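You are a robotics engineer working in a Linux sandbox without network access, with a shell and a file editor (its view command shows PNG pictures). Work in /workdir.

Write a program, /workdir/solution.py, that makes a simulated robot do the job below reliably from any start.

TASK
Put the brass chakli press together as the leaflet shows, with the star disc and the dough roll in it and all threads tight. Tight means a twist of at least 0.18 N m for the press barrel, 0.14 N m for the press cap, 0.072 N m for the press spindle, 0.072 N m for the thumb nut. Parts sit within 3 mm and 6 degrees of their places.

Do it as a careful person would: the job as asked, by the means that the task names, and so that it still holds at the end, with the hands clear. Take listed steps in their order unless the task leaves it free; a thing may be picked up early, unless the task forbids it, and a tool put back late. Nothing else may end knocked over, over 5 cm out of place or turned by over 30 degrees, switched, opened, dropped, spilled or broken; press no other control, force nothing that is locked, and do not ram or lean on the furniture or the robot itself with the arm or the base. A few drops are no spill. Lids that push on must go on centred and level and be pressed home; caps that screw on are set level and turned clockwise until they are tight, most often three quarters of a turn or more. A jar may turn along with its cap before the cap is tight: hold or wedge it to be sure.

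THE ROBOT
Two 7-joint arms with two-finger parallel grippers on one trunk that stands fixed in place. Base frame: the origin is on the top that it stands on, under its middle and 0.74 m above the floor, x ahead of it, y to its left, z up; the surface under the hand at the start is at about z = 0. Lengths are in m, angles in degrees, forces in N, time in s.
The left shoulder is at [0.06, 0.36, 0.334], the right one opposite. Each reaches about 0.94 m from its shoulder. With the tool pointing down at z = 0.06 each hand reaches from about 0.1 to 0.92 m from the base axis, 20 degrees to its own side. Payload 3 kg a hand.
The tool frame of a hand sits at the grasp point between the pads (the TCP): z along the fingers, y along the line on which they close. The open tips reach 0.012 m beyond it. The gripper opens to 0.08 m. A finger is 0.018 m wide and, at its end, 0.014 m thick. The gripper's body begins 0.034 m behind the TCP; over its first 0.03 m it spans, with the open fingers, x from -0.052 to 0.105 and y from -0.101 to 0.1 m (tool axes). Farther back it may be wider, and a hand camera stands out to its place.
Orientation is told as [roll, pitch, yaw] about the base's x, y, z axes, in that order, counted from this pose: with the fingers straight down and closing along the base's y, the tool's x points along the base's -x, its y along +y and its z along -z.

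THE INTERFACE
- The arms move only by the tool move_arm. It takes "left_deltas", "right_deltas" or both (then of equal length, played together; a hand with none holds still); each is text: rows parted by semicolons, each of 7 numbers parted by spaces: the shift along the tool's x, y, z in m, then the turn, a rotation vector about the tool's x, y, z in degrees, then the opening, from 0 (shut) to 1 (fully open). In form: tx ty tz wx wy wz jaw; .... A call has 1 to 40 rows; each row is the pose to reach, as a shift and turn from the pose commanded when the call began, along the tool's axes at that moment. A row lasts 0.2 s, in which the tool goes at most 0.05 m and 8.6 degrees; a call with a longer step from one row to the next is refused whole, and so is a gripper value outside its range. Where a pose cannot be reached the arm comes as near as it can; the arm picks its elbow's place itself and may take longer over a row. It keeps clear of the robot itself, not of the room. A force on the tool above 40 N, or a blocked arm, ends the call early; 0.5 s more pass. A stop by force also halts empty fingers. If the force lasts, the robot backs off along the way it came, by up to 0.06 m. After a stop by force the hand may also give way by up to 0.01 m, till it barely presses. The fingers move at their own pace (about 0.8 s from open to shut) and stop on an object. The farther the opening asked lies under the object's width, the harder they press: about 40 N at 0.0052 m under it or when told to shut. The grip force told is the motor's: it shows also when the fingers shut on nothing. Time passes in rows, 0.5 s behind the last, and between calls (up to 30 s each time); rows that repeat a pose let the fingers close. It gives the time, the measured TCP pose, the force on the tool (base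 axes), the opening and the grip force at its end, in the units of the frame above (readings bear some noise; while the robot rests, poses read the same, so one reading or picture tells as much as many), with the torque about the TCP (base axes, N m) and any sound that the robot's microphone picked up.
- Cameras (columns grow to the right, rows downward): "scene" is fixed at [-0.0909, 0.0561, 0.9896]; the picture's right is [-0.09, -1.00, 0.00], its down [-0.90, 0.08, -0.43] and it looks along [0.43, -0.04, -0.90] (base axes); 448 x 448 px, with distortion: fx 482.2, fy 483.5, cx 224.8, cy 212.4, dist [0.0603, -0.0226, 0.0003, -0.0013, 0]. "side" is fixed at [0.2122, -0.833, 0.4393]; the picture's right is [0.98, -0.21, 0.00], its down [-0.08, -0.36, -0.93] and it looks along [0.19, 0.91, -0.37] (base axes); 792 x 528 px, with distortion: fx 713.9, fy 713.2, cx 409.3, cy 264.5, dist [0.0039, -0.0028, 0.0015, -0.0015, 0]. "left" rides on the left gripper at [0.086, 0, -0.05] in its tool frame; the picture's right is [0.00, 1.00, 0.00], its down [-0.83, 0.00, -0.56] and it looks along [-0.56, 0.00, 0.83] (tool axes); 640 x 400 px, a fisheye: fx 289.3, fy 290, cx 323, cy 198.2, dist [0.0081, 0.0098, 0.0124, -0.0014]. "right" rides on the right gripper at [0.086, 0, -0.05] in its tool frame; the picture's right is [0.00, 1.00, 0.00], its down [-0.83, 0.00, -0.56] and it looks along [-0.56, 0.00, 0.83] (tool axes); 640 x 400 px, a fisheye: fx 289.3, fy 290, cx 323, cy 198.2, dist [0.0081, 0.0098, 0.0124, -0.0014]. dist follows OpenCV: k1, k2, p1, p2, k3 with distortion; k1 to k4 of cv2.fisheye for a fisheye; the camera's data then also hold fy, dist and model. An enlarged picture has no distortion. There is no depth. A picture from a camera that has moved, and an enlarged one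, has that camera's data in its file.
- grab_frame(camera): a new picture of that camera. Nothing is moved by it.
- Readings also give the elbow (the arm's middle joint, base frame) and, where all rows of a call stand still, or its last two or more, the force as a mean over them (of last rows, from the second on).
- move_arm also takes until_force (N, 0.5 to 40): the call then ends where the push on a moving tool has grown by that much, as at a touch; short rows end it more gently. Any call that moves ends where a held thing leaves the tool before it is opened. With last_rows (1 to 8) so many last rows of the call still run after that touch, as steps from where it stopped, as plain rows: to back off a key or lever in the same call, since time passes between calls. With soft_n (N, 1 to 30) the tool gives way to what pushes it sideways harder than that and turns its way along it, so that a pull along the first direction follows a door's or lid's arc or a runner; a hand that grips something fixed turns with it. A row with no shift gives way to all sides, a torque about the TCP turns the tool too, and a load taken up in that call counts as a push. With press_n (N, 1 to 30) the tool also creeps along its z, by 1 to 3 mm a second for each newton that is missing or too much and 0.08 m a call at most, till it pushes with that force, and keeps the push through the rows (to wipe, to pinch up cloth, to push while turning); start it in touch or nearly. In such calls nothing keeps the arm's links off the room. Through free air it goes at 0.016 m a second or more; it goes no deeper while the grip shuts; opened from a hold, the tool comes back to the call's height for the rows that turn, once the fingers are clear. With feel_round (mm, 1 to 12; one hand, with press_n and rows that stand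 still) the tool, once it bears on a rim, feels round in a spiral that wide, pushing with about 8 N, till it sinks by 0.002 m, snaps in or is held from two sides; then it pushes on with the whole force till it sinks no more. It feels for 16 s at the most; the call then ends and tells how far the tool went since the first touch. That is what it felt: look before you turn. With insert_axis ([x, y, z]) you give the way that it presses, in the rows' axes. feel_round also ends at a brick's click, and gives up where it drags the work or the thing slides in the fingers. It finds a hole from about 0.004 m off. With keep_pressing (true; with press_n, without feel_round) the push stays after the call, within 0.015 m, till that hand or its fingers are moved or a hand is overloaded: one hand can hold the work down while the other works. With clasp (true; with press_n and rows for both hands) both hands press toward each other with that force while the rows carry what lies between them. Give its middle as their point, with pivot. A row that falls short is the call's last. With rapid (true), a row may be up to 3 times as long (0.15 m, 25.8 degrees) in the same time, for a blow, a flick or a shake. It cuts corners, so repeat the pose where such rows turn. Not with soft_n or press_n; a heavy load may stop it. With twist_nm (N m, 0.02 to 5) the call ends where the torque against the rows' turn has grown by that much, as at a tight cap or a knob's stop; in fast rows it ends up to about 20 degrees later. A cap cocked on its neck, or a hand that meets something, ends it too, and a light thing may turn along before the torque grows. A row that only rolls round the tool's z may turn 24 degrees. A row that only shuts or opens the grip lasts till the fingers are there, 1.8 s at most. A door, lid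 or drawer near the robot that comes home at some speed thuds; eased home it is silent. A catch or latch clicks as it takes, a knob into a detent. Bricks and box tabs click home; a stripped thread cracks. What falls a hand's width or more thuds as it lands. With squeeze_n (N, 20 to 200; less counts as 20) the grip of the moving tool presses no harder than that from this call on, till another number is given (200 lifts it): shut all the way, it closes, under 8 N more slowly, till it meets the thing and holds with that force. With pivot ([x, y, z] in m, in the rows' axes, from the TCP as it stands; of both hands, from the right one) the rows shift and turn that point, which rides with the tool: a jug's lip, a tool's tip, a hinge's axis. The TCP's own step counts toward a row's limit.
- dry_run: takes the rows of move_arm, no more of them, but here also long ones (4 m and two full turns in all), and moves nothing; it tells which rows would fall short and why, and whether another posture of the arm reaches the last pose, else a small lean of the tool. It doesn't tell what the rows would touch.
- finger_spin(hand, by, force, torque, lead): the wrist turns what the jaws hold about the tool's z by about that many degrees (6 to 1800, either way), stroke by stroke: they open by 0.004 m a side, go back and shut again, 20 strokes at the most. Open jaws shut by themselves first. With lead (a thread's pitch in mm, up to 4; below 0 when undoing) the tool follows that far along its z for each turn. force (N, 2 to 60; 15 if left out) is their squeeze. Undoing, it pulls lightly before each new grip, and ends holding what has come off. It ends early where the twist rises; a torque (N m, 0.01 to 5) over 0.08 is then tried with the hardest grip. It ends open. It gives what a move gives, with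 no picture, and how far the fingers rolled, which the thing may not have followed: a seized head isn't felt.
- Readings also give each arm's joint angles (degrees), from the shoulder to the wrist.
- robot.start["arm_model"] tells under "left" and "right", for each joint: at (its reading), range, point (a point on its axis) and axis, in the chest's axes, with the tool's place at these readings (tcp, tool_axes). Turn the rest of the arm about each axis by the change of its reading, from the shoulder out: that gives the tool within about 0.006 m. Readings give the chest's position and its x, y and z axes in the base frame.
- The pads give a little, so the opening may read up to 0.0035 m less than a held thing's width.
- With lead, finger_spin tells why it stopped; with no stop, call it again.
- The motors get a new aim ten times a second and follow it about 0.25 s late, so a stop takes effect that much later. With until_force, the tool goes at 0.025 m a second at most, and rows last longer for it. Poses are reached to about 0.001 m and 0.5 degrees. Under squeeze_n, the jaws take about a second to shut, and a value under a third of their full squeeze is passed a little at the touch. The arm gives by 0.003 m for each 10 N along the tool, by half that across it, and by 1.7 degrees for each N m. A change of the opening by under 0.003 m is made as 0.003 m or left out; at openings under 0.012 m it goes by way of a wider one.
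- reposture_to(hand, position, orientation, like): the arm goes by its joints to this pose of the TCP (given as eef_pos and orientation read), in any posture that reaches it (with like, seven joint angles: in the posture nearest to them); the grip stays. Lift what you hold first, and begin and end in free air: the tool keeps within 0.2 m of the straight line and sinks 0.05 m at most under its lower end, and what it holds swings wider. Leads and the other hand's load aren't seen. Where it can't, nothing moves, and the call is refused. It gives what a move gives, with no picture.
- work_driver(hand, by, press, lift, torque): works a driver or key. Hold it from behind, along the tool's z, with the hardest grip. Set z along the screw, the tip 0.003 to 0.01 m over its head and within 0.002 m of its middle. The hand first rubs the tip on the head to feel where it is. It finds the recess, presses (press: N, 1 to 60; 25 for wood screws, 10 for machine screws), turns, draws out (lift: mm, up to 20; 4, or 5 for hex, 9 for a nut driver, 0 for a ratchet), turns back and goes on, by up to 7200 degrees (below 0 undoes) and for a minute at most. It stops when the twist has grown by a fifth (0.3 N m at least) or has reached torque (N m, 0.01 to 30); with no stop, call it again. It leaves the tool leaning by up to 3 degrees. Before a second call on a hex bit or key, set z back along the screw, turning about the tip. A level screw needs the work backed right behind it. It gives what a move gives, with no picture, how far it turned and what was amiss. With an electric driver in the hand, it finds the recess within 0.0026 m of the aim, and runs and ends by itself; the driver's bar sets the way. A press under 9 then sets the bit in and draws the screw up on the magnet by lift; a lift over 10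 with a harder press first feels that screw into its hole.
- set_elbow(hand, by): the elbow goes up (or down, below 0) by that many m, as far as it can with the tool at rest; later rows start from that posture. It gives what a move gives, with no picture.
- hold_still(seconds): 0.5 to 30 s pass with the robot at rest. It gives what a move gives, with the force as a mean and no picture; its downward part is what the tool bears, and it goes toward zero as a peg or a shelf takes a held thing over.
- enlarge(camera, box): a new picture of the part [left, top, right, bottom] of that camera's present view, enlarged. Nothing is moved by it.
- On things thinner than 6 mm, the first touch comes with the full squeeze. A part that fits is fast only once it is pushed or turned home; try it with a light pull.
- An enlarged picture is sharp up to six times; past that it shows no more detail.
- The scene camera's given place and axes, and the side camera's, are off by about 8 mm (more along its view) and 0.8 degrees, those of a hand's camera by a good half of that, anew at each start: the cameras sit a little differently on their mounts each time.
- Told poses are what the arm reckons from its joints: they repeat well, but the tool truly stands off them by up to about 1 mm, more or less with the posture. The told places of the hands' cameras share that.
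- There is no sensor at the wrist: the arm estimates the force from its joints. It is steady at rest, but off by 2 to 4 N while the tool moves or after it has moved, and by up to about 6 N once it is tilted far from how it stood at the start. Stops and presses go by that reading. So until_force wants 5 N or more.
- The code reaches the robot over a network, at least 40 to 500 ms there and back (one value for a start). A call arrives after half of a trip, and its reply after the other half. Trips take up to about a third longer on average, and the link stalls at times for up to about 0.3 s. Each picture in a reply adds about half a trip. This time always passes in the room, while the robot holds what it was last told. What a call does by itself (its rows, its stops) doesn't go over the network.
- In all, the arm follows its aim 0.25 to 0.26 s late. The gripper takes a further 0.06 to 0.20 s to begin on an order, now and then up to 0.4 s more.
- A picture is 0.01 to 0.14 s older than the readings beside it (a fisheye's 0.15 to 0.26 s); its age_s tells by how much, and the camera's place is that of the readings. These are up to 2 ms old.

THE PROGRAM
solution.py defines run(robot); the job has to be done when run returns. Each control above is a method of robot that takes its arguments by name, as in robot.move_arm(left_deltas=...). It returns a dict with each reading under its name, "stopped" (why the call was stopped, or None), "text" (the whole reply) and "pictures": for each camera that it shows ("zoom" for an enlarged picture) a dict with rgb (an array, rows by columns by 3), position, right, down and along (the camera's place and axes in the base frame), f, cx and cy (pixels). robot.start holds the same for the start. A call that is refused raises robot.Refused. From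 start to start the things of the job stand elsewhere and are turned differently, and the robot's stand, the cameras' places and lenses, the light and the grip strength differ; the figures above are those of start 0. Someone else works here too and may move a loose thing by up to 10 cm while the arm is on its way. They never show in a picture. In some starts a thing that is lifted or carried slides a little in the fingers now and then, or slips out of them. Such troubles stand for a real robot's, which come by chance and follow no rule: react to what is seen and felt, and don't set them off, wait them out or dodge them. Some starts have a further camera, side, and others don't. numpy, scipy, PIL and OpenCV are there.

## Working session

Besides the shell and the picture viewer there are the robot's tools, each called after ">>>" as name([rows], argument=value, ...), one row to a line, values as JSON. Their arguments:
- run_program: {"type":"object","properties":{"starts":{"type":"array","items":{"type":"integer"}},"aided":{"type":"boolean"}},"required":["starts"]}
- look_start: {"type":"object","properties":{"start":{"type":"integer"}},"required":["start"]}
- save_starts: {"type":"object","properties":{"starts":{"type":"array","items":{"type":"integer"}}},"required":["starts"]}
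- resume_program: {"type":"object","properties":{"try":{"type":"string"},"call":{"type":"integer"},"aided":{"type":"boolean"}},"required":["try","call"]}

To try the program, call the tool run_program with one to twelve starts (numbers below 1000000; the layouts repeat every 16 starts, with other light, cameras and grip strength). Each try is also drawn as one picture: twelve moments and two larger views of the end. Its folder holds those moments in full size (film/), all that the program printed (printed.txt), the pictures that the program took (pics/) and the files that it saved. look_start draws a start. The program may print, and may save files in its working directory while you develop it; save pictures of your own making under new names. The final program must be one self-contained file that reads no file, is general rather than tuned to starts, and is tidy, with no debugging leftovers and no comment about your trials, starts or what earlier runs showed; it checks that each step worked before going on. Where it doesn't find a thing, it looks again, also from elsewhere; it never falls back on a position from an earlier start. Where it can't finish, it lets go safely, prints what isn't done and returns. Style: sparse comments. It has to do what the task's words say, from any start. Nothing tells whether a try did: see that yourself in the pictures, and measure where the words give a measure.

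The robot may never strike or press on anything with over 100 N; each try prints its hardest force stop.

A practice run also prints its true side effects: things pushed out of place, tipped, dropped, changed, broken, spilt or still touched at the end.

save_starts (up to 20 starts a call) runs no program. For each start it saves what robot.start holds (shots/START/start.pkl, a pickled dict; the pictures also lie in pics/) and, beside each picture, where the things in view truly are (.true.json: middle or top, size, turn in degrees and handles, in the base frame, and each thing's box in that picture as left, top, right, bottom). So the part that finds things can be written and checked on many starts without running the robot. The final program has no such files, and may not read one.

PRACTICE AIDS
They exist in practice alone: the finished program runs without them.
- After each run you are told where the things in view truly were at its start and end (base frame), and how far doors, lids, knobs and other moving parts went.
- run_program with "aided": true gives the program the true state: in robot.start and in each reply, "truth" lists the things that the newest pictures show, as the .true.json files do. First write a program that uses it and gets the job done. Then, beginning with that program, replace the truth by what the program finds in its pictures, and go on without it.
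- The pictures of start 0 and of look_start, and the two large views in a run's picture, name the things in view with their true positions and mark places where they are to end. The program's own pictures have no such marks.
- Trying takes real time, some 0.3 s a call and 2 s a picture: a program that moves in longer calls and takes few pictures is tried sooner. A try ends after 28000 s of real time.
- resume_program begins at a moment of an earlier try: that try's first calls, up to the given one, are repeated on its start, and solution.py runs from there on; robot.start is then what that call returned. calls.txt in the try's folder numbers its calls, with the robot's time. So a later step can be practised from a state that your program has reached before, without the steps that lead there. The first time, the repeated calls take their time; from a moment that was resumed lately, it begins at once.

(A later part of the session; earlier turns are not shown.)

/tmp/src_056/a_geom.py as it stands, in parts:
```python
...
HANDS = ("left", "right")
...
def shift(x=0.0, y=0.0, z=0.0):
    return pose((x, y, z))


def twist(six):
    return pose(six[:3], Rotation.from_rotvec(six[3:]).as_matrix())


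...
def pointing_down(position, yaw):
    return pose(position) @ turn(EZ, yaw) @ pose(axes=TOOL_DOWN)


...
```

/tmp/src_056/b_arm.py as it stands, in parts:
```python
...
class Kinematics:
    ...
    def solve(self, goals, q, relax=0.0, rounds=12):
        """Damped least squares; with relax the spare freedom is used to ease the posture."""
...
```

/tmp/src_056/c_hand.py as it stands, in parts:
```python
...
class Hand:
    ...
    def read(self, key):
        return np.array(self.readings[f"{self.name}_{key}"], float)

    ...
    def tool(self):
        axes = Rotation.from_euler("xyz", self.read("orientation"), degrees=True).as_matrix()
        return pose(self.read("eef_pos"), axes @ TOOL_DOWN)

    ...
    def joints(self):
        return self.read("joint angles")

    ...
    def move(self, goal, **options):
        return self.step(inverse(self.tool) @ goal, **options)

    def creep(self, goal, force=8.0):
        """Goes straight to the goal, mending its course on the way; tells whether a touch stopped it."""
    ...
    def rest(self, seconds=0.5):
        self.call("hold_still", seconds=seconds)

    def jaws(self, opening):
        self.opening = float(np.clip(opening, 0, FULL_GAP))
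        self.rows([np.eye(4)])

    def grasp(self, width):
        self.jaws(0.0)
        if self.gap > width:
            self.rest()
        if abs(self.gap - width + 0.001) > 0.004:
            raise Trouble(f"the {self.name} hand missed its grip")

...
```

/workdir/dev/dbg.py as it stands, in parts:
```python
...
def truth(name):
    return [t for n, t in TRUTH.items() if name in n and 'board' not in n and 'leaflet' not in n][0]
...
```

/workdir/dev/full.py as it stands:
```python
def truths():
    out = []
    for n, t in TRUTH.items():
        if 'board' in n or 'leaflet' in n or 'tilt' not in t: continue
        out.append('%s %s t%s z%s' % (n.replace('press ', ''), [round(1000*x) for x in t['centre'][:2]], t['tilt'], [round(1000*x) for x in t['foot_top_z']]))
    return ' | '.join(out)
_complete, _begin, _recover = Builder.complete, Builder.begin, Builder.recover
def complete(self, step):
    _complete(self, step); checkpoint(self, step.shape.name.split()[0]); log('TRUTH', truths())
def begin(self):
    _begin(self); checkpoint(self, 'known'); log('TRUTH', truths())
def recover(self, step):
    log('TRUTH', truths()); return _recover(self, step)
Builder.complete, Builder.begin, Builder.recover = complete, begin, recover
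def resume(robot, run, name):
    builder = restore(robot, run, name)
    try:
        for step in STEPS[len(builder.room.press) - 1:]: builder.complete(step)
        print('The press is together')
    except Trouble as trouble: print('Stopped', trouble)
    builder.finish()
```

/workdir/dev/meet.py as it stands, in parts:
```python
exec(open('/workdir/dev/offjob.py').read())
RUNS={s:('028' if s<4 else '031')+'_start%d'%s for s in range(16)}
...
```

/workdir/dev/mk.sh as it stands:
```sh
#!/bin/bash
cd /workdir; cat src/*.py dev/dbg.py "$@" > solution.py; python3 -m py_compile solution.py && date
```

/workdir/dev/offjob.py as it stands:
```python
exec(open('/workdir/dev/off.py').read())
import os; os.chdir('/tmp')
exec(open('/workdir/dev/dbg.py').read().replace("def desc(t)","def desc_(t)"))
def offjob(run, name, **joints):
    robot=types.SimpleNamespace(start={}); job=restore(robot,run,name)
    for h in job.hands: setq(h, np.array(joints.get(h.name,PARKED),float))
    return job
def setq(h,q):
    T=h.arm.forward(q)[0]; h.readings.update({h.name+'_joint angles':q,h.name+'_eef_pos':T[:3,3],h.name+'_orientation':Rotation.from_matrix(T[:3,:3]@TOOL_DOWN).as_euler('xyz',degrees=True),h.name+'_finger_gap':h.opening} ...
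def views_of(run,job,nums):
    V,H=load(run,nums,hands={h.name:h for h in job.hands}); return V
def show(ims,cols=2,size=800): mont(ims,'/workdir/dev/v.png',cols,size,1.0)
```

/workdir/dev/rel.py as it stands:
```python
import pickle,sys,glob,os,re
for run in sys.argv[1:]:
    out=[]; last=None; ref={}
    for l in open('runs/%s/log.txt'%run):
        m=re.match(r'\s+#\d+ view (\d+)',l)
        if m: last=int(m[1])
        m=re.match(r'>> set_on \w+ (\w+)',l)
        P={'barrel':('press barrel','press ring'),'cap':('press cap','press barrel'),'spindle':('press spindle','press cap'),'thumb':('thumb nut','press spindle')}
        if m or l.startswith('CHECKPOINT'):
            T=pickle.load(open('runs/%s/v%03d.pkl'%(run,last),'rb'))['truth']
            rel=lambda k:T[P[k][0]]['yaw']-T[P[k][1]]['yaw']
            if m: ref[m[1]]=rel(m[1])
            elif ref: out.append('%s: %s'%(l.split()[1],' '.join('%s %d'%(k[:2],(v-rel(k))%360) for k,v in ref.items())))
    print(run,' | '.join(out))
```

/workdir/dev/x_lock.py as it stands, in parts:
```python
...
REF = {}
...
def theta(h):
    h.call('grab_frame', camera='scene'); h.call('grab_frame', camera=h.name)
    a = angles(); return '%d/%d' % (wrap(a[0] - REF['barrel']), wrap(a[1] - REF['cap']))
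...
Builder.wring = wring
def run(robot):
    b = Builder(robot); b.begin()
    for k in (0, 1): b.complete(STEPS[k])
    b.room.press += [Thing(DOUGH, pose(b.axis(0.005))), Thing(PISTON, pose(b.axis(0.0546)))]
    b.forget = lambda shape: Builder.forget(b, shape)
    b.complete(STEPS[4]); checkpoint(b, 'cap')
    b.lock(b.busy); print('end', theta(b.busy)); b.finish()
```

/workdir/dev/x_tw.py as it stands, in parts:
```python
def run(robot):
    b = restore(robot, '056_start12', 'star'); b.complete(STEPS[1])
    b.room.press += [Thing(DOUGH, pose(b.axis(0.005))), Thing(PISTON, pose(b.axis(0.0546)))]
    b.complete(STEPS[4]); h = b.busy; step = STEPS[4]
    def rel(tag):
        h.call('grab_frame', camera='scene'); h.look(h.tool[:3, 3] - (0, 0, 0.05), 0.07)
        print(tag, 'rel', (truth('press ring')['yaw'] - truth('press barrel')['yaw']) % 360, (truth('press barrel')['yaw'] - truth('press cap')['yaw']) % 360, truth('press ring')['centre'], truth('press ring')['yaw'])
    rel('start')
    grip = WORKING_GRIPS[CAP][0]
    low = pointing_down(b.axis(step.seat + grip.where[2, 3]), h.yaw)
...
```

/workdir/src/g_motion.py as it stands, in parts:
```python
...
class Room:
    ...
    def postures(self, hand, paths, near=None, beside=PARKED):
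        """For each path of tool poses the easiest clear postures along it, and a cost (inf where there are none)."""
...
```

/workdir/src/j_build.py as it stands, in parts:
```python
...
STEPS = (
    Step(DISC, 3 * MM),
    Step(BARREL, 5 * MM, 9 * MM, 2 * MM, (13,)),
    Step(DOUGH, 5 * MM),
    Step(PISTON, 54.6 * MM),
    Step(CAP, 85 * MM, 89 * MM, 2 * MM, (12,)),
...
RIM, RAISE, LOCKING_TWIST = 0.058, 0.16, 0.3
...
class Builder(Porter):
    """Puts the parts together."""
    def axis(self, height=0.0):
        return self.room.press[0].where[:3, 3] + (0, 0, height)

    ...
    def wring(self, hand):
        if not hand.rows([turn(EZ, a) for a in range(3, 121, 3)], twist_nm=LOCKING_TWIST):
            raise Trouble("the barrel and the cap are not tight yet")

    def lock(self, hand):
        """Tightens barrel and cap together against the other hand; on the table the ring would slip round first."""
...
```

>>> run_program(starts=[11,12,0,13,14,15,6,8,1,26], aided=true)

```text
start 11: the program crashed; ended at 606 s after 320 calls; force stops 0; side effects: none; picture: runs/059_start11/film.png
truly, at the start (base frame, m): press ring middle [0.235, -0.02, 0.007], turned -90.0 degrees; star disc middle [0.315, 0.195, 0.023], turned -90.0 degrees; dough roll middle [0.237, 0.372, 0.02], turned 12.0 degrees; press piston middle [0.139, 0.222, 0.023], turned -35.0 degrees; press crank middle [0.251, -0.318, 0.03], turned -50.0 degrees; press barrel middle [0.404, -0.268, 0.025], turned -1.0 degrees; press cap middle [0.154, -0.234, 0.022], turned 151.0 degrees; press spindle middle [0.31, -0.3, 0.059], turned 90.0 degrees; thumb nut middle [0.158, -0.167, 0.017], turned 31.0 degrees; chakli press leaflet middle [0.525, -0.074, 0.133], turned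 -92.0 degrees; sieve disc middle [0.315, 0.125, 0.023], turned -90.0 degrees; white crank board middle [0.255, -0.235, 0.022], turned -90.0 degrees; ribbon disc middle [0.315, 0.265, 0.023], turned -90.0 degrees; white disc board middle [0.255, 0.195, 0.011], turned -90.0 degrees
truly, at the end (base frame, m): press ring middle [0.232, -0.019, 0.007], turned -126.0 degrees; star disc middle [0.232, -0.019, 0.004], turned 117.0 degrees; dough roll middle [0.237, 0.372, 0.02], turned 12.0 degrees; press piston middle [0.139, 0.222, 0.023], turned -35.0 degrees; press crank middle [0.251, -0.318, 0.03], turned -50.0 degrees; press barrel middle [0.232, -0.019, 0.05], turned -140.0 degrees; press cap middle [0.232, -0.019, 0.099], turned 97.0 degrees; press spindle middle [0.31, -0.3, 0.059], turned 90.0 degrees; thumb nut middle [0.158, -0.167, 0.017], turned 31.0 degrees; sieve disc middle [0.315, 0.125, 0.023], turned -90.0 degrees; white disc board middle [0.255, 0.195, 0.011], turned -90.0 degrees; white crank board middle [0.255, -0.235, 0.022], turned -90.0 degrees; chakli press leaflet middle [0.525, -0.074, 0.133], turned -92.0 degrees; ribbon disc middle [0.315, 0.265, 0.023], turned -90.0 degrees
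Traceback (most recent call last):
  File "solution.py", line 2400, in run
    b.complete(STEPS[4]); checkpoint(b, 'cap')
                          ~~~~~~~~~~^^^^^^^^^^
  File "solution.py", line 2334, in checkpoint
    pickle.dump(d, open('state_%s.pkl' % name, 'wb')); log('CHECKPOINT', name, 'call', CALLS[0], 't', job.hands[0].readings['time'])
    ~~~~~~~~~~~^^^^^^^^^^^^^^^^^^^^^^^^^^^^^^^^^^^^^^
AttributeError: Can't get local object 'run.<locals>.<lambda>'

start 12: the program crashed; ended at 511 s after 307 calls; force stops 0; side effects: none; picture: runs/059_start12/film.png
truly, at the start (base frame, m): press ring middle [0.285, 0.03, 0.007], turned -90.0 degrees; star disc middle [0.365, 0.245, 0.023], turned -90.0 degrees; dough roll middle [0.279, 0.235, 0.033], turned 11.0 degrees; press piston middle [0.229, 0.332, 0.025], turned -54.0 degrees; press crank middle [0.401, -0.197, 0.03], turned 25.0 degrees; press barrel middle [0.387, -0.121, 0.033], turned 62.0 degrees; press cap middle [0.245, -0.13, 0.022], turned 158.0 degrees; press spindle middle [0.36, -0.25, 0.059], turned 90.0 degrees; thumb nut middle [0.228, -0.23, 0.017], turned -64.0 degrees; chakli press leaflet middle [0.581, 0.002, 0.133], turned -91.0 degrees; sieve disc middle [0.365, 0.175, 0.023], turned -90.0 degrees; white crank board middle [0.305, -0.185, 0.022], turned -90.0 degrees; ribbon disc middle [0.365, 0.315, 0.023], turned -90.0 degrees; white disc board middle [0.305, 0.245, 0.011], turned -90.0 degrees
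truly, at the end (base frame, m): press ring middle [0.288, 0.03, 0.007], turned -120.0 degrees; star disc middle [0.288, 0.03, 0.004], turned -155.0 degrees; dough roll middle [0.279, 0.235, 0.033], turned 11.0 degrees; press piston middle [0.229, 0.332, 0.025], turned -54.0 degrees; press crank middle [0.401, -0.197, 0.03], turned 25.0 degrees; press barrel middle [0.288, 0.03, 0.05], turned 18.0 degrees; press cap middle [0.288, 0.03, 0.099], turned 101.0 degrees; press spindle middle [0.36, -0.25, 0.059], turned 90.0 degrees; thumb nut middle [0.228, -0.23, 0.017], turned -64.0 degrees; sieve disc middle [0.365, 0.175, 0.023], turned -90.0 degrees; white disc board middle [0.305, 0.245, 0.011], turned -90.0 degrees; white crank board middle [0.305, -0.185, 0.022], turned -90.0 degrees; chakli press leaflet middle [0.581, 0.002, 0.133], turned -91.0 degrees; ribbon disc middle [0.365, 0.315, 0.023], turned -90.0 degrees
Setback: the star disc slipped out of the hand.
Traceback (most recent call last):
  File "solution.py", line 2400, in run
    b.complete(STEPS[4]); checkpoint(b, 'cap')
                          ~~~~~~~~~~^^^^^^^^^^
  File "solution.py", line 2334, in checkpoint
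    pickle.dump(d, open('state_%s.pkl' % name, 'wb')); log('CHECKPOINT', name, 'call', CALLS[0], 't', job.hands[0].readings['time'])
    ~~~~~~~~~~~^^^^^^^^^^^^^^^^^^^^^^^^^^^^^^^^^^^^^^
AttributeError: Can't get local object 'run.<locals>.<lambda>'

start 0: the program crashed; ended at 609 s after 333 calls; force stops 0; side effects: none; picture: runs/059_start0/film.png
truly, at the start (base frame, m): press ring middle [0.235, 0.03, 0.007], turned -90.0 degrees; star disc middle [0.315, 0.245, 0.023], turned -90.0 degrees; dough roll middle [0.247, 0.306, 0.033], turned 145.0 degrees; press piston middle [0.161, 0.252, 0.025], turned -11.0 degrees; press crank middle [0.167, -0.167, 0.03], turned -45.0 degrees; press barrel middle [0.331, -0.097, 0.033], turned -56.0 degrees; press cap middle [0.335, -0.295, 0.019], turned -16.0 degrees; press spindle middle [0.286, -0.245, 0.059], turned 74.0 degrees; thumb nut middle [0.269, -0.284, 0.017], turned 121.0 degrees; chakli press leaflet middle [0.521, 0.031, 0.133], turned -89.0 degrees; sieve disc middle [0.315, 0.175, 0.023], turned -90.0 degrees; ribbon disc middle [0.315, 0.315, 0.023], turned -90.0 degrees; white crank board middle [0.251, -0.168, 0.022], turned -106.0 degrees; white disc board middle [0.255, 0.245, 0.011], turned -90.0 degrees
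truly, at the end (base frame, m): press ring middle [0.236, 0.025, 0.007], turned -106.0 degrees; star disc middle [0.237, 0.025, 0.004], turned 169.0 degrees; dough roll middle [0.247, 0.306, 0.033], turned 145.0 degrees; press piston middle [0.161, 0.252, 0.025], turned -11.0 degrees; press crank middle [0.167, -0.167, 0.03], turned -45.0 degrees; press barrel middle [0.236, 0.025, 0.05], turned -160.0 degrees; press cap middle [0.236, 0.025, 0.099], turned -71.0 degrees; press spindle middle [0.286, -0.245, 0.059], turned 74.0 degrees; thumb nut middle [0.269, -0.284, 0.017], turned 121.0 degrees; sieve disc middle [0.315, 0.175, 0.023], turned -90.0 degrees; white crank board middle [0.251, -0.168, 0.022], turned -106.0 degrees; white disc board middle [0.255, 0.245, 0.011], turned -90.0 degrees; chakli press leaflet middle [0.521, 0.031, 0.133], turned -89.0 degrees; ribbon disc middle [0.315, 0.315, 0.023], turned -90.0 degrees
Setback: the star disc slipped out of the hand.
Setback: the cap is not where it was.
Traceback (most recent call last):
  File "solution.py", line 2400, in run
    b.complete(STEPS[4]); checkpoint(b, 'cap')
                          ~~~~~~~~~~^^^^^^^^^^
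  File "solution.py", line 2334, in checkpoint
    pickle.dump(d, open('state_%s.pkl' % name, 'wb')); log('CHECKPOINT', name, 'call', CALLS[0], 't', job.hands[0].readings['time'])
    ~~~~~~~~~~~^^^^^^^^^^^^^^^^^^^^^^^^^^^^^^^^^^^^^^
AttributeError: Can't get local object 'run.<locals>.<lambda>'

start 13: the program crashed; ended at 445 s after 269 calls; force stops 0; side effects: none; picture: runs/059_start13/film.png
truly, at the start (base frame, m): press ring middle [0.285, 0.03, 0.007], turned -90.0 degrees; star disc middle [0.365, 0.245, 0.023], turned -90.0 degrees; dough roll middle [0.255, 0.19, 0.033], turned -90.0 degrees; press piston middle [0.226, 0.339, 0.025], turned 167.0 degrees; press crank middle [0.331, -0.285, 0.03], turned 6.0 degrees; press barrel middle [0.377, -0.064, 0.033], turned 62.0 degrees; press cap middle [0.237, -0.122, 0.022], turned -155.0 degrees; press spindle middle [0.383, -0.239, 0.059], turned 90.0 degrees; thumb nut middle [0.316, -0.312, 0.009], turned -175.0 degrees; chakli press leaflet middle [0.567, 0.012, 0.133], turned -87.0 degrees; white crank board middle [0.328, -0.173, 0.022], turned -90.0 degrees; sieve disc middle [0.365, 0.175, 0.023], turned -90.0 degrees; ribbon disc middle [0.365, 0.315, 0.023], turned -90.0 degrees
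truly, at the end (base frame, m): press ring middle [0.284, 0.03, 0.007], turned -123.0 degrees; star disc middle [0.285, 0.03, 0.004], turned 114.0 degrees; dough roll middle [0.255, 0.19, 0.033], turned -90.0 degrees; press piston middle [0.226, 0.339, 0.025], turned 167.0 degrees; press crank middle [0.331, -0.285, 0.03], turned 6.0 degrees; press barrel middle [0.284, 0.03, 0.05], turned 149.0 degrees; press cap middle [0.284, 0.03, 0.099], turned 145.0 degrees; press spindle middle [0.383, -0.239, 0.059], turned 89.0 degrees; thumb nut middle [0.316, -0.312, 0.009], turned -175.0 degrees; sieve disc middle [0.365, 0.175, 0.023], turned -90.0 degrees; white crank board middle [0.328, -0.174, 0.022], turned -91.0 degrees; white disc board middle [0.305, 0.245, 0.011], turned -90.0 degrees; chakli press leaflet middle [0.567, 0.012, 0.133], turned -87.0 degrees; ribbon disc middle [0.365, 0.315, 0.023], turned -90.0 degrees
Traceback (most recent call last):
  File "solution.py", line 2400, in run
    b.complete(STEPS[4]); checkpoint(b, 'cap')
                          ~~~~~~~~~~^^^^^^^^^^
  File "solution.py", line 2334, in checkpoint
    pickle.dump(d, open('state_%s.pkl' % name, 'wb')); log('CHECKPOINT', name, 'call', CALLS[0], 't', job.hands[0].readings['time'])
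    ~~~~~~~~~~~^^^^^^^^^^^^^^^^^^^^^^^^^^^^^^^^^^^^^^
AttributeError: Can't get local object 'run.<locals>.<lambda>'

start 14: the program crashed; ended at 482 s after 262 calls; force stops 0; side effects: none; picture: runs/059_start14/film.png
truly, at the start (base frame, m): press ring middle [0.285, -0.07, 0.007], turned -90.0 degrees; star disc middle [0.365, 0.145, 0.023], turned -90.0 degrees; dough roll middle [0.27, 0.313, 0.025], turned -158.0 degrees; press piston middle [0.287, 0.217, 0.025], turned -64.0 degrees; press crank middle [0.256, -0.366, 0.03], turned -23.0 degrees; press barrel middle [0.373, -0.194, 0.033], turned 17.0 degrees; press cap middle [0.268, -0.187, 0.022], turned -111.0 degrees; press spindle middle [0.36, -0.349, 0.059], turned 90.0 degrees; thumb nut middle [0.409, -0.327, 0.017], turned -123.0 degrees; chakli press leaflet middle [0.558, -0.115, 0.133], turned -94.0 degrees; sieve disc middle [0.365, 0.075, 0.023], turned -90.0 degrees; ribbon disc middle [0.365, 0.215, 0.023], turned -90.0 degrees; white disc board middle [0.305, 0.145, 0.011], turned -90.0 degrees; white crank board middle [0.305, -0.284, 0.022], turned -90.0 degrees
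truly, at the end (base frame, m): press ring middle [0.279, -0.068, 0.007], turned -97.0 degrees; star disc middle [0.279, -0.067, 0.004], turned 120.0 degrees; dough roll middle [0.27, 0.313, 0.025], turned -158.0 degrees; press piston middle [0.287, 0.217, 0.025], turned -64.0 degrees; press crank middle [0.256, -0.366, 0.03], turned -23.0 degrees; press barrel middle [0.279, -0.068, 0.05], turned 28.0 degrees; press cap middle [0.279, -0.068, 0.099], turned -149.0 degrees; press spindle middle [0.36, -0.349, 0.059], turned 90.0 degrees; thumb nut middle [0.409, -0.327, 0.017], turned -123.0 degrees; sieve disc middle [0.365, 0.075, 0.023], turned -90.0 degrees; white disc board middle [0.305, 0.145, 0.011], turned -90.0 degrees; white crank board middle [0.305, -0.284, 0.022], turned -90.0 degrees; chakli press leaflet middle [0.558, -0.115, 0.133], turned -94.0 degrees; ribbon disc middle [0.365, 0.215, 0.023], turned -90.0 degrees
Traceback (most recent call last):
  File "solution.py", line 2400, in run
    b.complete(STEPS[4]); checkpoint(b, 'cap')
                          ~~~~~~~~~~^^^^^^^^^^
  File "solution.py", line 2334, in checkpoint
    pickle.dump(d, open('state_%s.pkl' % name, 'wb')); log('CHECKPOINT', name, 'call', CALLS[0], 't', job.hands[0].readings['time'])
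    ~~~~~~~~~~~^^^^^^^^^^^^^^^^^^^^^^^^^^^^^^^^^^^^^^
AttributeError: Can't get local object 'run.<locals>.<lambda>'

start 15: the program crashed; ended at 655 s after 326 calls; force stops 0; side effects: none; picture: runs/059_start15/film.png
truly, at the start (base frame, m): press ring middle [0.285, 0.03, 0.007], turned -90.0 degrees; star disc middle [0.365, 0.245, 0.023], turned -90.0 degrees; dough roll middle [0.289, 0.276, 0.033], turned -126.0 degrees; press piston middle [0.258, 0.35, 0.025], turned 113.0 degrees; press crank middle [0.284, -0.261, 0.03], turned -104.0 degrees; press barrel middle [0.389, -0.196, 0.033], turned 29.0 degrees; press cap middle [0.212, -0.132, 0.022], turned 146.0 degrees; press spindle middle [0.36, -0.25, 0.059], turned 90.0 degrees; thumb nut middle [0.293, -0.125, 0.017], turned 106.0 degrees; chakli press leaflet middle [0.537, 0.094, 0.133], turned -91.0 degrees; white crank board middle [0.305, -0.185, 0.022], turned -90.0 degrees; sieve disc middle [0.365, 0.175, 0.023], turned -90.0 degrees; ribbon disc middle [0.365, 0.315, 0.023], turned -90.0 degrees; white disc board middle [0.305, 0.245, 0.011], turned -90.0 degrees; checked cloth middle [0.521, 0.495, 0.018], its own corners [[0.556, 0.396, 0.001], [0.459, 0.438, 0.001], [0.415, 0.445, 0.002], [0.58, 0.636, 0.004]], 29% lying open
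truly, at the end (base frame, m): press ring middle [0.288, 0.03, 0.007], turned -128.0 degrees; star disc middle [0.288, 0.029, 0.004], turned 116.0 degrees; dough roll middle [0.289, 0.276, 0.033], turned -126.0 degrees; press piston middle [0.258, 0.35, 0.025], turned 113.0 degrees; press crank middle [0.284, -0.261, 0.03], turned -104.0 degrees; press barrel middle [0.288, 0.03, 0.05], turned 75.0 degrees; press cap middle [0.288, 0.03, 0.099], turned 105.0 degrees; press spindle middle [0.36, -0.25, 0.059], turned 90.0 degrees; thumb nut middle [0.293, -0.125, 0.017], turned 106.0 degrees; sieve disc middle [0.365, 0.175, 0.023], turned -90.0 degrees; chakli press leaflet middle [0.537, 0.094, 0.133], turned -91.0 degrees; white disc board middle [0.305, 0.245, 0.011], turned -90.0 degrees; white crank board middle [0.305, -0.185, 0.022], turned -90.0 degrees; ribbon disc middle [0.365, 0.315, 0.023], turned -90.0 degrees
Setback: the barrel is not where it was.
Traceback (most recent call last):
  File "solution.py", line 2400, in run
    b.complete(STEPS[4]); checkpoint(b, 'cap')
                          ~~~~~~~~~~^^^^^^^^^^
  File "solution.py", line 2334, in checkpoint
    pickle.dump(d, open('state_%s.pkl' % name, 'wb')); log('CHECKPOINT', name, 'call', CALLS[0], 't', job.hands[0].readings['time'])
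    ~~~~~~~~~~~^^^^^^^^^^^^^^^^^^^^^^^^^^^^^^^^^^^^^^
AttributeError: Can't get local object 'run.<locals>.<lambda>'

start 6: the program crashed; ended at 724 s after 436 calls; force stops 0; side effects: none; picture: runs/059_start6/film.png
truly, at the start (base frame, m): press ring middle [0.235, 0.08, 0.007], turned -90.0 degrees; star disc middle [0.315, 0.295, 0.023], turned -90.0 degrees; dough roll middle [0.205, 0.24, 0.033], turned -90.0 degrees; press piston middle [0.212, 0.301, 0.025], turned -80.0 degrees; press crank middle [0.35, -0.079, 0.03], turned 52.0 degrees; press barrel middle [0.266, -0.211, 0.033], turned -79.0 degrees; press cap middle [0.212, -0.074, 0.022], turned -84.0 degrees; press spindle middle [0.327, -0.171, 0.059], turned 95.0 degrees; thumb nut middle [0.136, -0.126, 0.009], turned -40.0 degrees; chakli press leaflet middle [0.504, 0.048, 0.133], turned -91.0 degrees; sieve disc middle [0.315, 0.225, 0.023], turned -90.0 degrees; ribbon disc middle [0.315, 0.365, 0.023], turned -90.0 degrees; white disc board middle [0.255, 0.295, 0.011], turned -90.0 degrees; checked cloth middle [0.471, 0.545, 0.018], its own corners [[0.506, 0.446, 0.001], [0.409, 0.488, 0.001], [0.365, 0.495, 0.002], [0.53, 0.685, 0.004]], 29% lying open; white crank board middle [0.266, -0.111, 0.022], turned -85.0 degrees
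truly, at the end (base frame, m): press ring middle [0.235, 0.082, 0.007], turned -106.0 degrees; star disc middle [0.235, 0.082, 0.004], turned -173.0 degrees; dough roll middle [0.205, 0.24, 0.033], turned -90.0 degrees; press piston middle [0.212, 0.301, 0.025], turned -80.0 degrees; press crank middle [0.351, -0.077, 0.03], turned 53.0 degrees; press barrel middle [0.235, 0.082, 0.05], turned -124.0 degrees; press cap middle [0.235, 0.082, 0.099], turned -80.0 degrees; press spindle middle [0.33, -0.169, 0.059], turned 96.0 degrees; thumb nut middle [0.136, -0.126, 0.009], turned -40.0 degrees; sieve disc middle [0.315, 0.225, 0.023], turned -90.0 degrees; white crank board middle [0.269, -0.11, 0.022], turned -84.0 degrees; white disc board middle [0.255, 0.295, 0.011], turned -90.0 degrees; chakli press leaflet middle [0.504, 0.048, 0.133], turned -91.0 degrees; ribbon disc middle [0.315, 0.365, 0.023], turned -90.0 degrees
Setback: the hand met something on its way to the barrel.
Setback: the barrel slipped out of the hand.
Setback: the cap is not where it was.
Traceback (most recent call last):
  File "solution.py", line 2400, in run
    b.complete(STEPS[4]); checkpoint(b, 'cap')
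                          ~~~~~~~~~~^^^^^^^^^^
  File "solution.py", line 2334, in checkpoint
    pickle.dump(d, open('state_%s.pkl' % name, 'wb')); log('CHECKPOINT', name, 'call', CALLS[0], 't', job.hands[0].readings['time'])
    ~~~~~~~~~~~^^^^^^^^^^^^^^^^^^^^^^^^^^^^^^^^^^^^^^
AttributeError: Can't get local object 'run.<locals>.<lambda>'

start 8: the program crashed; ended at 584 s after 341 calls; force stops 0; side effects: none; picture: runs/059_start8/film.png
truly, at the start (base frame, m): press ring middle [0.235, -0.02, 0.007], turned -90.0 degrees; star disc middle [0.315, 0.195, 0.023], turned -90.0 degrees; dough roll middle [0.205, 0.14, 0.033], turned -90.0 degrees; press piston middle [0.244, 0.294, 0.025], turned 51.0 degrees; press crank middle [0.402, -0.187, 0.01], turned -82.0 degrees; press barrel middle [0.233, -0.128, 0.033], turned 107.0 degrees; press cap middle [0.141, -0.216, 0.021], turned -121.0 degrees; press spindle middle [0.31, -0.3, 0.059], turned 90.0 degrees; thumb nut middle [0.332, -0.344, 0.017], turned -171.0 degrees; chakli press leaflet middle [0.518, 0.032, 0.133], turned -91.0 degrees; sieve disc middle [0.315, 0.125, 0.023], turned -90.0 degrees; spice tin leaflet middle [0.529, -0.94, 0.343], turned -90.0 degrees; ribbon disc middle [0.315, 0.265, 0.023], turned -90.0 degrees; white disc board middle [0.255, 0.195, 0.011], turned -90.0 degrees
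truly, at the end (base frame, m): press ring middle [0.234, -0.017, 0.007], turned -91.0 degrees; star disc middle [0.234, -0.017, 0.004], turned -107.0 degrees; dough roll middle [0.205, 0.14, 0.033], turned -90.0 degrees; press piston middle [0.244, 0.294, 0.025], turned 51.0 degrees; press crank middle [0.402, -0.187, 0.01], turned -82.0 degrees; press barrel middle [0.234, -0.017, 0.05], turned 177.0 degrees; press cap middle [0.234, -0.017, 0.099], turned -87.0 degrees; press spindle middle [0.31, -0.3, 0.059], turned 90.0 degrees; thumb nut middle [0.332, -0.344, 0.017], turned -171.0 degrees; sieve disc middle [0.315, 0.125, 0.023], turned -90.0 degrees; white disc board middle [0.255, 0.195, 0.011], turned -90.0 degrees; white crank board middle [0.255, -0.235, 0.022], turned -90.0 degrees; chakli press leaflet middle [0.518, 0.032, 0.133], turned -91.0 degrees; ribbon disc middle [0.315, 0.265, 0.023], turned -90.0 degrees
Setback: the star disc slipped out of the hand.
Setback: the cap slipped out of the hand.
Traceback (most recent call last):
  File "solution.py", line 2400, in run
    b.complete(STEPS[4]); checkpoint(b, 'cap')
                          ~~~~~~~~~~^^^^^^^^^^
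  File "solution.py", line 2334, in checkpoint
    pickle.dump(d, open('state_%s.pkl' % name, 'wb')); log('CHECKPOINT', name, 'call', CALLS[0], 't', job.hands[0].readings['time'])
    ~~~~~~~~~~~^^^^^^^^^^^^^^^^^^^^^^^^^^^^^^^^^^^^^^
AttributeError: Can't get local object 'run.<locals>.<lambda>'

start 1: the program crashed; ended at 411 s after 259 calls; force stops 0; side effects: none; picture: runs/059_start1/film.png
truly, at the start (base frame, m): press ring middle [0.285, 0.13, 0.007], turned -90.0 degrees; star disc middle [0.365, 0.345, 0.023], turned -90.0 degrees; dough roll middle [0.249, 0.357, 0.033], turned -167.0 degrees; press piston middle [0.29, 0.432, 0.025], turned 76.0 degrees; press crank middle [0.227, -0.101, 0.03], turned 18.0 degrees; press barrel middle [0.338, -0.219, 0.03], turned -123.0 degrees; press cap middle [0.238, 0.006, 0.022], turned -133.0 degrees; press spindle middle [0.36, -0.15, 0.059], turned 90.0 degrees; thumb nut middle [0.282, -0.212, 0.009], turned 71.0 degrees; chakli press leaflet middle [0.552, 0.065, 0.133], turned -88.0 degrees; sieve disc middle [0.365, 0.275, 0.023], turned -90.0 degrees; ribbon disc middle [0.365, 0.415, 0.023], turned -90.0 degrees; white crank board middle [0.305, -0.085, 0.022], turned -90.0 degrees; white disc board middle [0.305, 0.345, 0.011], turned -90.0 degrees; checked cloth middle [0.521, 0.595, 0.018], its own corners [[0.556, 0.496, 0.001], [0.459, 0.538, 0.001], [0.415, 0.545, 0.002], [0.58, 0.735, 0.004]], 29% lying open
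truly, at the end (base frame, m): press ring middle [0.287, 0.129, 0.007], turned -96.0 degrees; star disc middle [0.288, 0.129, 0.004], turned 145.0 degrees; dough roll middle [0.249, 0.357, 0.033], turned -167.0 degrees; press piston middle [0.29, 0.432, 0.025], turned 76.0 degrees; press crank middle [0.227, -0.101, 0.03], turned 18.0 degrees; press barrel middle [0.287, 0.129, 0.05], turned 74.0 degrees; press cap middle [0.287, 0.129, 0.099], turned 164.0 degrees; press spindle middle [0.36, -0.15, 0.059], turned 90.0 degrees; thumb nut middle [0.282, -0.212, 0.009], turned 71.0 degrees; sieve disc middle [0.365, 0.275, 0.023], turned -90.0 degrees; white disc board middle [0.305, 0.345, 0.011], turned -90.0 degrees; white crank board middle [0.305, -0.085, 0.022], turned -90.0 degrees; chakli press leaflet middle [0.552, 0.065, 0.133], turned -88.0 degrees; ribbon disc middle [0.365, 0.415, 0.023], turned -90.0 degrees
Traceback (most recent call last):
  File "solution.py", line 2400, in run
    b.complete(STEPS[4]); checkpoint(b, 'cap')
                          ~~~~~~~~~~^^^^^^^^^^
  File "solution.py", line 2334, in checkpoint
    pickle.dump(d, open('state_%s.pkl' % name, 'wb')); log('CHECKPOINT', name, 'call', CALLS[0], 't', job.hands[0].readings['time'])
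    ~~~~~~~~~~~^^^^^^^^^^^^^^^^^^^^^^^^^^^^^^^^^^^^^^
AttributeError: Can't get local object 'run.<locals>.<lambda>'

start 26: the program crashed; ended at 705 s after 404 calls; force stops 0; side effects: none; picture: runs/059_start26/film.png
truly, at the start (base frame, m): press ring middle [0.285, -0.02, 0.007], turned -90.0 degrees; star disc middle [0.365, 0.195, 0.023], turned -90.0 degrees; dough roll middle [0.128, 0.214, 0.02], turned -105.0 degrees; press piston middle [0.282, 0.327, 0.021], turned 81.0 degrees; press crank middle [0.215, -0.272, 0.03], turned -19.0 degrees; press barrel middle [0.401, -0.203, 0.033], turned 16.0 degrees; press cap middle [0.198, -0.155, 0.022], turned 20.0 degrees; press spindle middle [0.36, -0.3, 0.059], turned 90.0 degrees; thumb nut middle [0.331, -0.153, 0.017], turned 64.0 degrees; chakli press leaflet middle [0.581, -0.002, 0.133], turned -90.0 degrees; sieve disc middle [0.365, 0.125, 0.023], turned -90.0 degrees; ribbon disc middle [0.365, 0.265, 0.023], turned -90.0 degrees; white disc board middle [0.305, 0.195, 0.011], turned -90.0 degrees; white crank board middle [0.305, -0.235, 0.022], turned -90.0 degrees; checked cloth middle [0.521, 0.445, 0.018], its own corners [[0.556, 0.346, 0.001], [0.459, 0.388, 0.001], [0.415, 0.395, 0.002], [0.58, 0.586, 0.004]], 29% lying open
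truly, at the end (base frame, m): press ring middle [0.28, -0.015, 0.007], turned -107.0 degrees; star disc middle [0.28, -0.015, 0.004], turned -124.0 degrees; dough roll middle [0.128, 0.214, 0.02], turned -105.0 degrees; press piston middle [0.282, 0.327, 0.021], turned 81.0 degrees; press crank middle [0.216, -0.272, 0.03], turned -19.0 degrees; press barrel middle [0.28, -0.015, 0.05], turned -92.0 degrees; press cap middle [0.28, -0.015, 0.099], turned 5.0 degrees; press spindle middle [0.36, -0.3, 0.059], turned 90.0 degrees; thumb nut middle [0.331, -0.153, 0.017], turned 64.0 degrees; sieve disc middle [0.365, 0.125, 0.023], turned -90.0 degrees; white disc board middle [0.305, 0.195, 0.011], turned -90.0 degrees; white crank board middle [0.305, -0.235, 0.022], turned -90.0 degrees; chakli press leaflet middle [0.581, -0.002, 0.133], turned -90.0 degrees; ribbon disc middle [0.365, 0.265, 0.023], turned -90.0 degrees
Setback: the star disc slipped out of the hand.
Setback: the barrel is not where it was.
Setback: the barrel slipped out of the hand.
Traceback (most recent call last):
  File "solution.py", line 2400, in run
    b.complete(STEPS[4]); checkpoint(b, 'cap')
                          ~~~~~~~~~~^^^^^^^^^^
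  File "solution.py", line 2334, in checkpoint
    pickle.dump(d, open('state_%s.pkl' % name, 'wb')); log('CHECKPOINT', name, 'call', CALLS[0], 't', job.hands[0].readings['time'])
    ~~~~~~~~~~~^^^^^^^^^^^^^^^^^^^^^^^^^^^^^^^^^^^^^^
AttributeError: Can't get local object 'run.<locals>.<lambda>'
```

```bash
cd /workdir; for s in 12 0 8 26; do grep -B7 -m1 "star disc slipped out" runs/059_start$s/log.txt | grep "#" | tail -4 | cut -c1-200; grep -h "^TRUTH" runs/059_start$s/log.txt | sed -n 2p | cut -c1-80; done; echo; grep -B8 -m1 "TROUBLE the hand met" runs/059_start6/log.txt | cut -c1-260; grep -B5 -m1 "barrel slipped out" runs/059_start6/log.txt | cut -c1-200;  grep -B5 -m1 "barrel slipped out" runs/059_start26/log.txt | cut -c1-200; grep -B4 -m1 "cap slipped out" runs/059_start8/log.txt | cut -c1-200
```

```text
   #80 move_arm 1 rows to 0 0 0 0 0 0 0  -> r t114.5 p[0.3645, 0.2454, 0.0318] o[0.4, -0.4, 120.4] F[-0.3, -0.9, -0.7] Tz-0.11 gap0.0471 g44.9 q[54, 48, 10, 94, -11, 39, -51]  
   #81 move_arm 3 rows to -0.0001 0.0001 -0.012 0 0 0 0  -> r t115.7 p[0.3644, 0.2452, 0.0437] o[0.4, -0.3, 120.5] F[-0.8, -1.2, -2.1] Tz-0.14 gap0.0471 g45.5 q[54, 46, 10, 95, -11, 40, -51]  
   #83 hold_still  {'seconds': 1.0} -> r t118.7 p[0.3644, 0.2451, 0.0965] o[0.2, -0.4, 120.4] F[-0.3, -0.9, -0.2] Tz0.03 gap0.0000 g34.1 q[53, 40, 12, 97, -10, 44, -51]  
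   #83 move_arm REFUSED the star disc slipped out of the hand like 0 now r t118.7 p[0.3644, 0.2451, 0.0965] o[0.2, -0.4, 120.4] F[-0.3, -0.9, -0.2] Tz0.03 gap0.0000 g34.1 q[53, 40, 12, 97, -10, 44, -5
   #80 move_arm 1 rows to 0 0 0 0 0 0 0  -> r t126.3 p[0.3147, 0.2442, 0.0309] o[0.2, 0.3, 119.7] F[0.2, -0.2, 1.7] Tz-0.10 gap0.0471 g40.1 q[57, 45, 11, 100, -13, 37, -44]  
   #81 move_arm 3 rows to 0.0001 0 -0.012 0 0 0 0  -> r t127.7 p[0.3148, 0.2443, 0.0431] o[0.2, 0.3, 119.7] F[-0.6, -0.1, -0.3] Tz0.09 gap0.0479 g37.6 q[57, 43, 11, 101, -13, 38, -45]  
   #83 hold_still  {'seconds': 1.0} -> r t130.7 p[0.3145, 0.244, 0.0922] o[0.0, 0.1, 119.8] F[0.8, -2.2, -1.0] Tz0.05 gap0.0000 g31.0 q[56, 38, 13, 102, -12, 41, -45]  
   #83 move_arm REFUSED the star disc slipped out of the hand like 0 now r t130.7 p[0.3145, 0.244, 0.0922] o[0.0, 0.1, 119.8] F[0.8, -2.2, -1.0] Tz0.05 gap0.0000 g31.0 q[56, 38, 13, 102, -12, 41, -45]
   #84 hold_still  {'seconds': 0.5} -> r t123.9 p[0.2346, -0.0196, 0.074] o[0.3, -0.2, 120.0] F[0.7, 0.4, 0.2] Tz0.06 gap0.0473 g27.1 q[39, 9, 21, 158, -12, 14, -49]  
   #85 view 28
   #87 hold_still  {'seconds': 1.0} -> r t127.3 p[0.235, -0.0197, 0.0738] o[0.1, -0.1, 105.6] F[-0.5, -0.5, 0.4] Tz0.09 gap0.0000 g19.7 q[41, 9, 19, 158, -11, 14, -35]  
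   #87 reposture_to REFUSED the star disc slipped out of the hand like [ 61.   8.   1. 159.  -1.  13.  63.] now r t127.3 p[0.235, -0.0197, 0.0738] o[0.1, -0.1, 105.6] F[-0.5, -0.5, 0.4] Tz0.09 gap0.00
   #80 move_arm 1 rows to 0 0 0 0 0 0 0  -> r t118.3 p[0.3646, 0.194, 0.0302] o[-0.2, -0.2, 120.2] F[-2.3, 0.9, -1.5] Tz0.06 gap0.0471 g40.9 q[51, 42, 10, 107, -12, 33, -51]  
   #81 move_arm 3 rows to -0 -0 -0.012 0 0 0 0  -> r t119.5 p[0.3643, 0.1941, 0.043] o[-0.2, -0.2, 120.2] F[-1.9, 0.6, -3.7] Tz0.11 gap0.0471 g40.7 q[51, 40, 11, 107, -12, 34, -51]  
   #83 hold_still  {'seconds': 1.0} -> r t122.4 p[0.3647, 0.1937, 0.0921] o[0.1, -0.2, 120.1] F[-0.2, 1.3, -1.9] Tz0.00 gap0.0000 g29.6 q[49, 34, 12, 108, -11, 38, -52]  
   #83 move_arm REFUSED the star disc slipped out of the hand like 0 now r t122.4 p[0.3647, 0.1937, 0.0921] o[0.1, -0.2, 120.1] F[-0.2, 1.3, -1.9] Tz0.00 gap0.0000 g29.6 q[49, 34, 12, 108, -11, 38, -5

   #128 reposture_to   -> r t176.6 p[0.2506, -0.1411, 0.0596] o[-25.3, 52.8, 76.0] F[-1.2, -2.0, 1.1] Tz0.08 gap0.0660 g0.2 q[54, 22, 12, 144, -39, 71, 12]  
   #129 hold_still  {'seconds': 0.5} -> r t177.7 p[0.2508, -0.1413, 0.0598] o[-25.4, 52.7, 75.7] F[-1.1, -2.2, 1.2] Tz0.08 gap0.0660 g0.1 q[54, 22, 12, 144, -39, 70, 12]  
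   #130 view 37
      fit(pick_up) barrel     foot [ 271.  -255.5   33. ] lean 90.3 axis [-0.112  0.994 -0.004] head 101.8 q 0.50
      fit(pick_up) barrel     foot [ 270.8 -255.3   33.3] lean 90.6 axis [-0.112  0.994 -0.011] head 105.9 q 0.70
   #131 move_arm 9 rows to 0.0002 0.0002 0.0412 0.19 0.14 -0.08 0.82 {'until_force': 8.0} -> r t180.2 p[0.2603, -0.175, 0.037] o[-25.4, 52.7, 75.7] F[-1.8, -1.6, 1.3] Tz-0.00 gap0.0660 g0.1 q[52, 24, 9, 148, -44, 66, 14]  
   #132 move_arm 3 rows to 0 -0.0001 0.0054 0.19 0.14 -0.08 0.82 {'until_force': 8.0} -> r t181.4 p[0.2616, -0.1792, 0.034] o[-25.3, 53.2, 76.3] F[-1.8, -2.9, 1.8] Tz-0.02 gap0.0660 g0.0 q[52, 24, 9, 148, -45, 66, 14]  
   #133 move_arm 3 rows to 0.0001 -0.0002 0.0031 -0.19 -0.15 0.46 0.82 {'until_force': 8.0} -> r t182.6 p[0.2619, -0.1805, 0.034] o[-25.8, 53.0, 75.5] F[-1.8, -2.4, 1.8] Tz-0.09 gap0.0660 g0.0 q[52, 24, 9, 148, -45, 65, 15] STOP in row 3 (right hand): the forc
<< pick_up TROUBLE the hand met something on its way to the barrel
   #198 move_arm 4 rows to -0.02 -0.0002 -0.0544 0 0 0 0  -> l t290.5 p[0.4098, -0.2511, 0.0953] o[-0.3, -20.2, -84.1] F[-2.8, 0.4, -1.9] Tz0.06 gap0.0494 g38.6 q[44, 41, 17, 105, -3, 18, -27]  
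<< pick_up 0.2s 
>> set_down left  
   #199 reposture_to   -> l t294.3 p[0.4119, -0.3412, 0.1757] o[0.5, 65.1, 150.6] F[-1.6, -0.8, -6.0] Tz0.13 gap0.0494 g39.3 q[64, 42, 3, 91, -110, 36, -50]  
   #201 hold_still  {'seconds': 1.0} -> l t297.2 p[0.4119, -0.3424, 0.1273] o[0.6, 65.2, 150.7] F[-2.8, -0.3, -4.3] Tz0.17 gap0.0000 g30.3 q[65, 48, 2, 88, -113, 37, -46]  
   #201 reposture_to REFUSED the barrel slipped out of the hand like [  66.   48.    1.   88. -113.   36.  -46.] now l t297.2 p[0.4119, -0.3424, 0.1273] o[0.6, 65.2, 150.7] F[-2.8, -0.3, -4.3] Tz0.17 
   #224 move_arm 4 rows to 0.0002 -0.0001 0.0065 -0.1 -0.03 0.1 0.82 {'until_force': 8.0} -> l t376.8 p[0.4319, -0.0246, 0.0278] o[-1.2, 45.2, -121.1] F[0.0, -1.3, 1.1] Tz-0.13 gap0.0660 g0.0 q[58, 40
   #225 move_arm 2 rows to -0.0004 -0.0004 0.0029 0.26 -0.04 -0.25 0.82 {'until_force': 8.0} -> l t377.8 p[0.4323, -0.0226, 0.0249] o[-1.1, 45.2, -120.5] F[-1.0, -2.4, 0.8] Tz-0.01 gap0.0660 g0.0 q[57
   #226 move_arm 1 rows to 0 0 0 0 0 0 0  -> l t379.5 p[0.4324, -0.0226, 0.0249] o[-1.1, 45.2, -120.5] F[-1.0, -2.8, 0.7] Tz-0.02 gap0.0495 g40.9 q[57, 41, -1, 110, -44, 63, -30]  
   #227 move_arm 2 rows to 0.0085 -0.0002 -0.0084 0 0 0 0  -> l t380.5 p[0.4322, -0.0222, 0.0369] o[-1.2, 45.1, -120.6] F[-1.2, -0.4, -1.4] Tz0.18 gap0.0495 g40.9 q[57, 39, 0, 111, -44, 64, -31]  
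   #229 hold_still  {'seconds': 1.0} -> l t383.6 p[0.4324, -0.0224, 0.0958] o[-1.1, 45.1, -120.6] F[-1.2, -2.6, 1.1] Tz0.05 gap0.0000 g27.4 q[57, 32, 0, 113, -43, 68, -34]  
   #229 move_arm REFUSED the barrel slipped out of the hand like 0 now l t383.6 p[0.4324, -0.0224, 0.0958] o[-1.1, 45.1, -120.6] F[-1.2, -2.6, 1.1] Tz0.05 gap0.0000 g27.4 q[57, 32, 0, 113, -43, 68, -3
   #250 move_arm 2 rows to -0.0001 0.0001 0.0026 0.1 0.2 0.03 0.47 {'until_force': 8.0} -> l t414.6 p[0.2097, -0.16, 0.0359] o[-0.2, 0.4, -150.0] F[-1.6, -1.5, 0.8] Tz-0.04 gap0.0380 g0.1 q[56, 32, 16
   #251 move_arm 1 rows to 0 0 0 0 0 0 0  -> l t415.8 p[0.21, -0.1599, 0.0358] o[-0.2, 0.3, -150.0] F[-1.2, -0.8, 2.1] Tz-0.05 gap0.0213 g27.5 q[56, 32, 16, 126, -21, 25, -61]  
   #252 move_arm 2 rows to 0.0001 -0 -0.012 0 0 0 0  -> l t416.8 p[0.21, -0.1597, 0.0478] o[-0.2, 0.3, -150.0] F[0.3, -1.5, 0.1] Tz-0.13 gap0.0213 g26.9 q[55, 30, 17, 127, -20, 26, -62]  
   #254 hold_still  {'seconds': 1.0} -> l t419.9 p[0.21, -0.1599, 0.1056] o[-0.2, 0.3, -150.0] F[-0.4, -0.4, 1.2] Tz-0.07 gap0.0000 g20.4 q[51, 22, 22, 129, -16, 32, -65]  
   #254 move_arm REFUSED the cap slipped out of the hand like 0 now l t419.9 p[0.21, -0.1599, 0.1056] o[-0.2, 0.3, -150.0] F[-0.4, -0.4, 1.2] Tz-0.07 gap0.0000 g20.4 q[51, 22, 22, 129, -16, 32, -65]  
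```

```bash
cd /workdir && python3 dev/rel.py 059_start{11,12,0,13,14,15,6,8,1,26} 2>&1 | tail -12; for s in 11 12 13 1; do echo $(stat -c %y runs/059_start$s/solution.py runs/059_start$s/log.txt | cut -c12-19); done
```

```text
059_start11 
059_start12 
059_start0 
059_start13 
059_start14 
059_start15 
059_start6 
059_start8 
059_start1 
059_start26 
13:42:56 14:19:51
13:42:55 14:13:39
13:43:21 14:11:11
13:43:55 14:10:59
```

```bash
cd /workdir
python3 - <<'E'
s=open('dev/x_lock.py').read()
i=s.index('def run(robot)')
s=s[:i]+'''def run(robot):
    b = Builder(robot); b.begin()
    for step in STEPS[:5]: b.complete(step)
    h = b.busy
    for k in range(2):
        try: b.lock(h); break
        except Trouble as e: print('lock trouble', e); print(truths()); h.rest(2)
    print('end', theta(h), truth('press ring')['centre'], truth('press ring')['tilt'])
    rise = 0.16 if N in (12, 13, 6, 1) else 0.06
    h.creep(pointing_down(b.axis(0.09), h.yaw)); h.grasp(RIM); h.move(shift(z=rise) @ h.tool, pace=0.015); h.jaws(0.062); h.rest(2)
    print('dropped from', rise, theta(h), truth('press ring')['centre'], truth('press ring')['tilt'])
'''
open('dev/x_lock.py','w').write(s)
E
dev/mk.sh dev/full.py dev/x_lock.py
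cat > /tmp/mock.py <<'E'
exec(open('/workdir/dev/offjob.py').read())
exec(open('/workdir/dev/full.py').read())
job=offjob('056_start12','cap'); h=job.busy
import types
class Mock:
    class Refused(Exception): pass
    def reply(self,**k): return dict(job.hands[0].readings, text='', truth=[], **k)
    def hold_still(self,seconds): return self.reply()
    def grab_frame(self,camera): return {'text':'','stopped':None}
    def reposture_to(self,hand,position,orientation,like):
        H=job.hands[HANDS.index(hand)]; setq(H,np.array(like)); return self.reply()
    def move_arm(self,**a):
        for H in job.hands:
            if H.name+'_deltas' in a:
                v=[float(x) for x in a[H.name+'_deltas'].split(';')[-1].split()]
                T=H.tool@twist(np.r_[v[:3],np.radians(v[3:6])]); q,ok=H.arm.solve(T[None],H.joints[None],rounds=40); assert ok[0]
                setq(H,q[0]); H.readings[H.name+'_finger_gap']=max(v[6]*0.08,0.057)
        return dict(self.reply(),stopped='twist' if 'twist_nm' in a else None)
R=job.hands[0].readings
for H in job.hands:
    H.robot=Mock()
    R.update({H.name+'_'+k:v for k,v in dict(contact_force=[0,0,0],wrist_torque=[0,0,0],grip_force=30).items()})
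R.update(time=0.0,stopped=None)
q,c=job.room.postures(h,[[pointing_down(job.axis(0.18),y)] for y in range(0,360,30)]); setq(h,q[c.argmin(),0])
src=open('/workdir/dev/x_lock.py').read().replace("b = Builder(robot); b.begin()","b = job").replace("for step in STEPS[:5]: b.complete(step)","")
os.getcwd=lambda:'/x/060_start12'
exec(src); REF.update(barrel=0,cap=0); run(None)
E
python3 /tmp/mock.py 2>&1 | tail -12 | cut -c1-300
```

```text
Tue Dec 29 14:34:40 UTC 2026
G 30 30 F [0. 0. 0.] [0. 0. 0.] before -150/-95 -0.00,0.00
stop at 120 -150/-95 -0.00,0.00
123:-0.00,0.00 126:-0.00,0.00 [-150/-95] 129:-0.00,0.00 132:-0.00,0.00 [-150/-95] 135:-0.00,0.00 138:-0.00,0.00 [-150/-95] 141:-0.00,0.00 144:-0.00,0.00 [-150/-95] 147:-0.00,0.00 150:-0.00,0.00 [-150/-95] 153:-0.00,0.00 156:-0.00,0.00 [-150/-95] 159:-0.00,0.00 162:-0.00,0.00 [-150/-95] 165:-0.00,0.0
end -150/-95 [0.278, 0.039, 0.007] 0
dropped from 0.16 -150/-95 [0.278, 0.039, 0.007] 0
```

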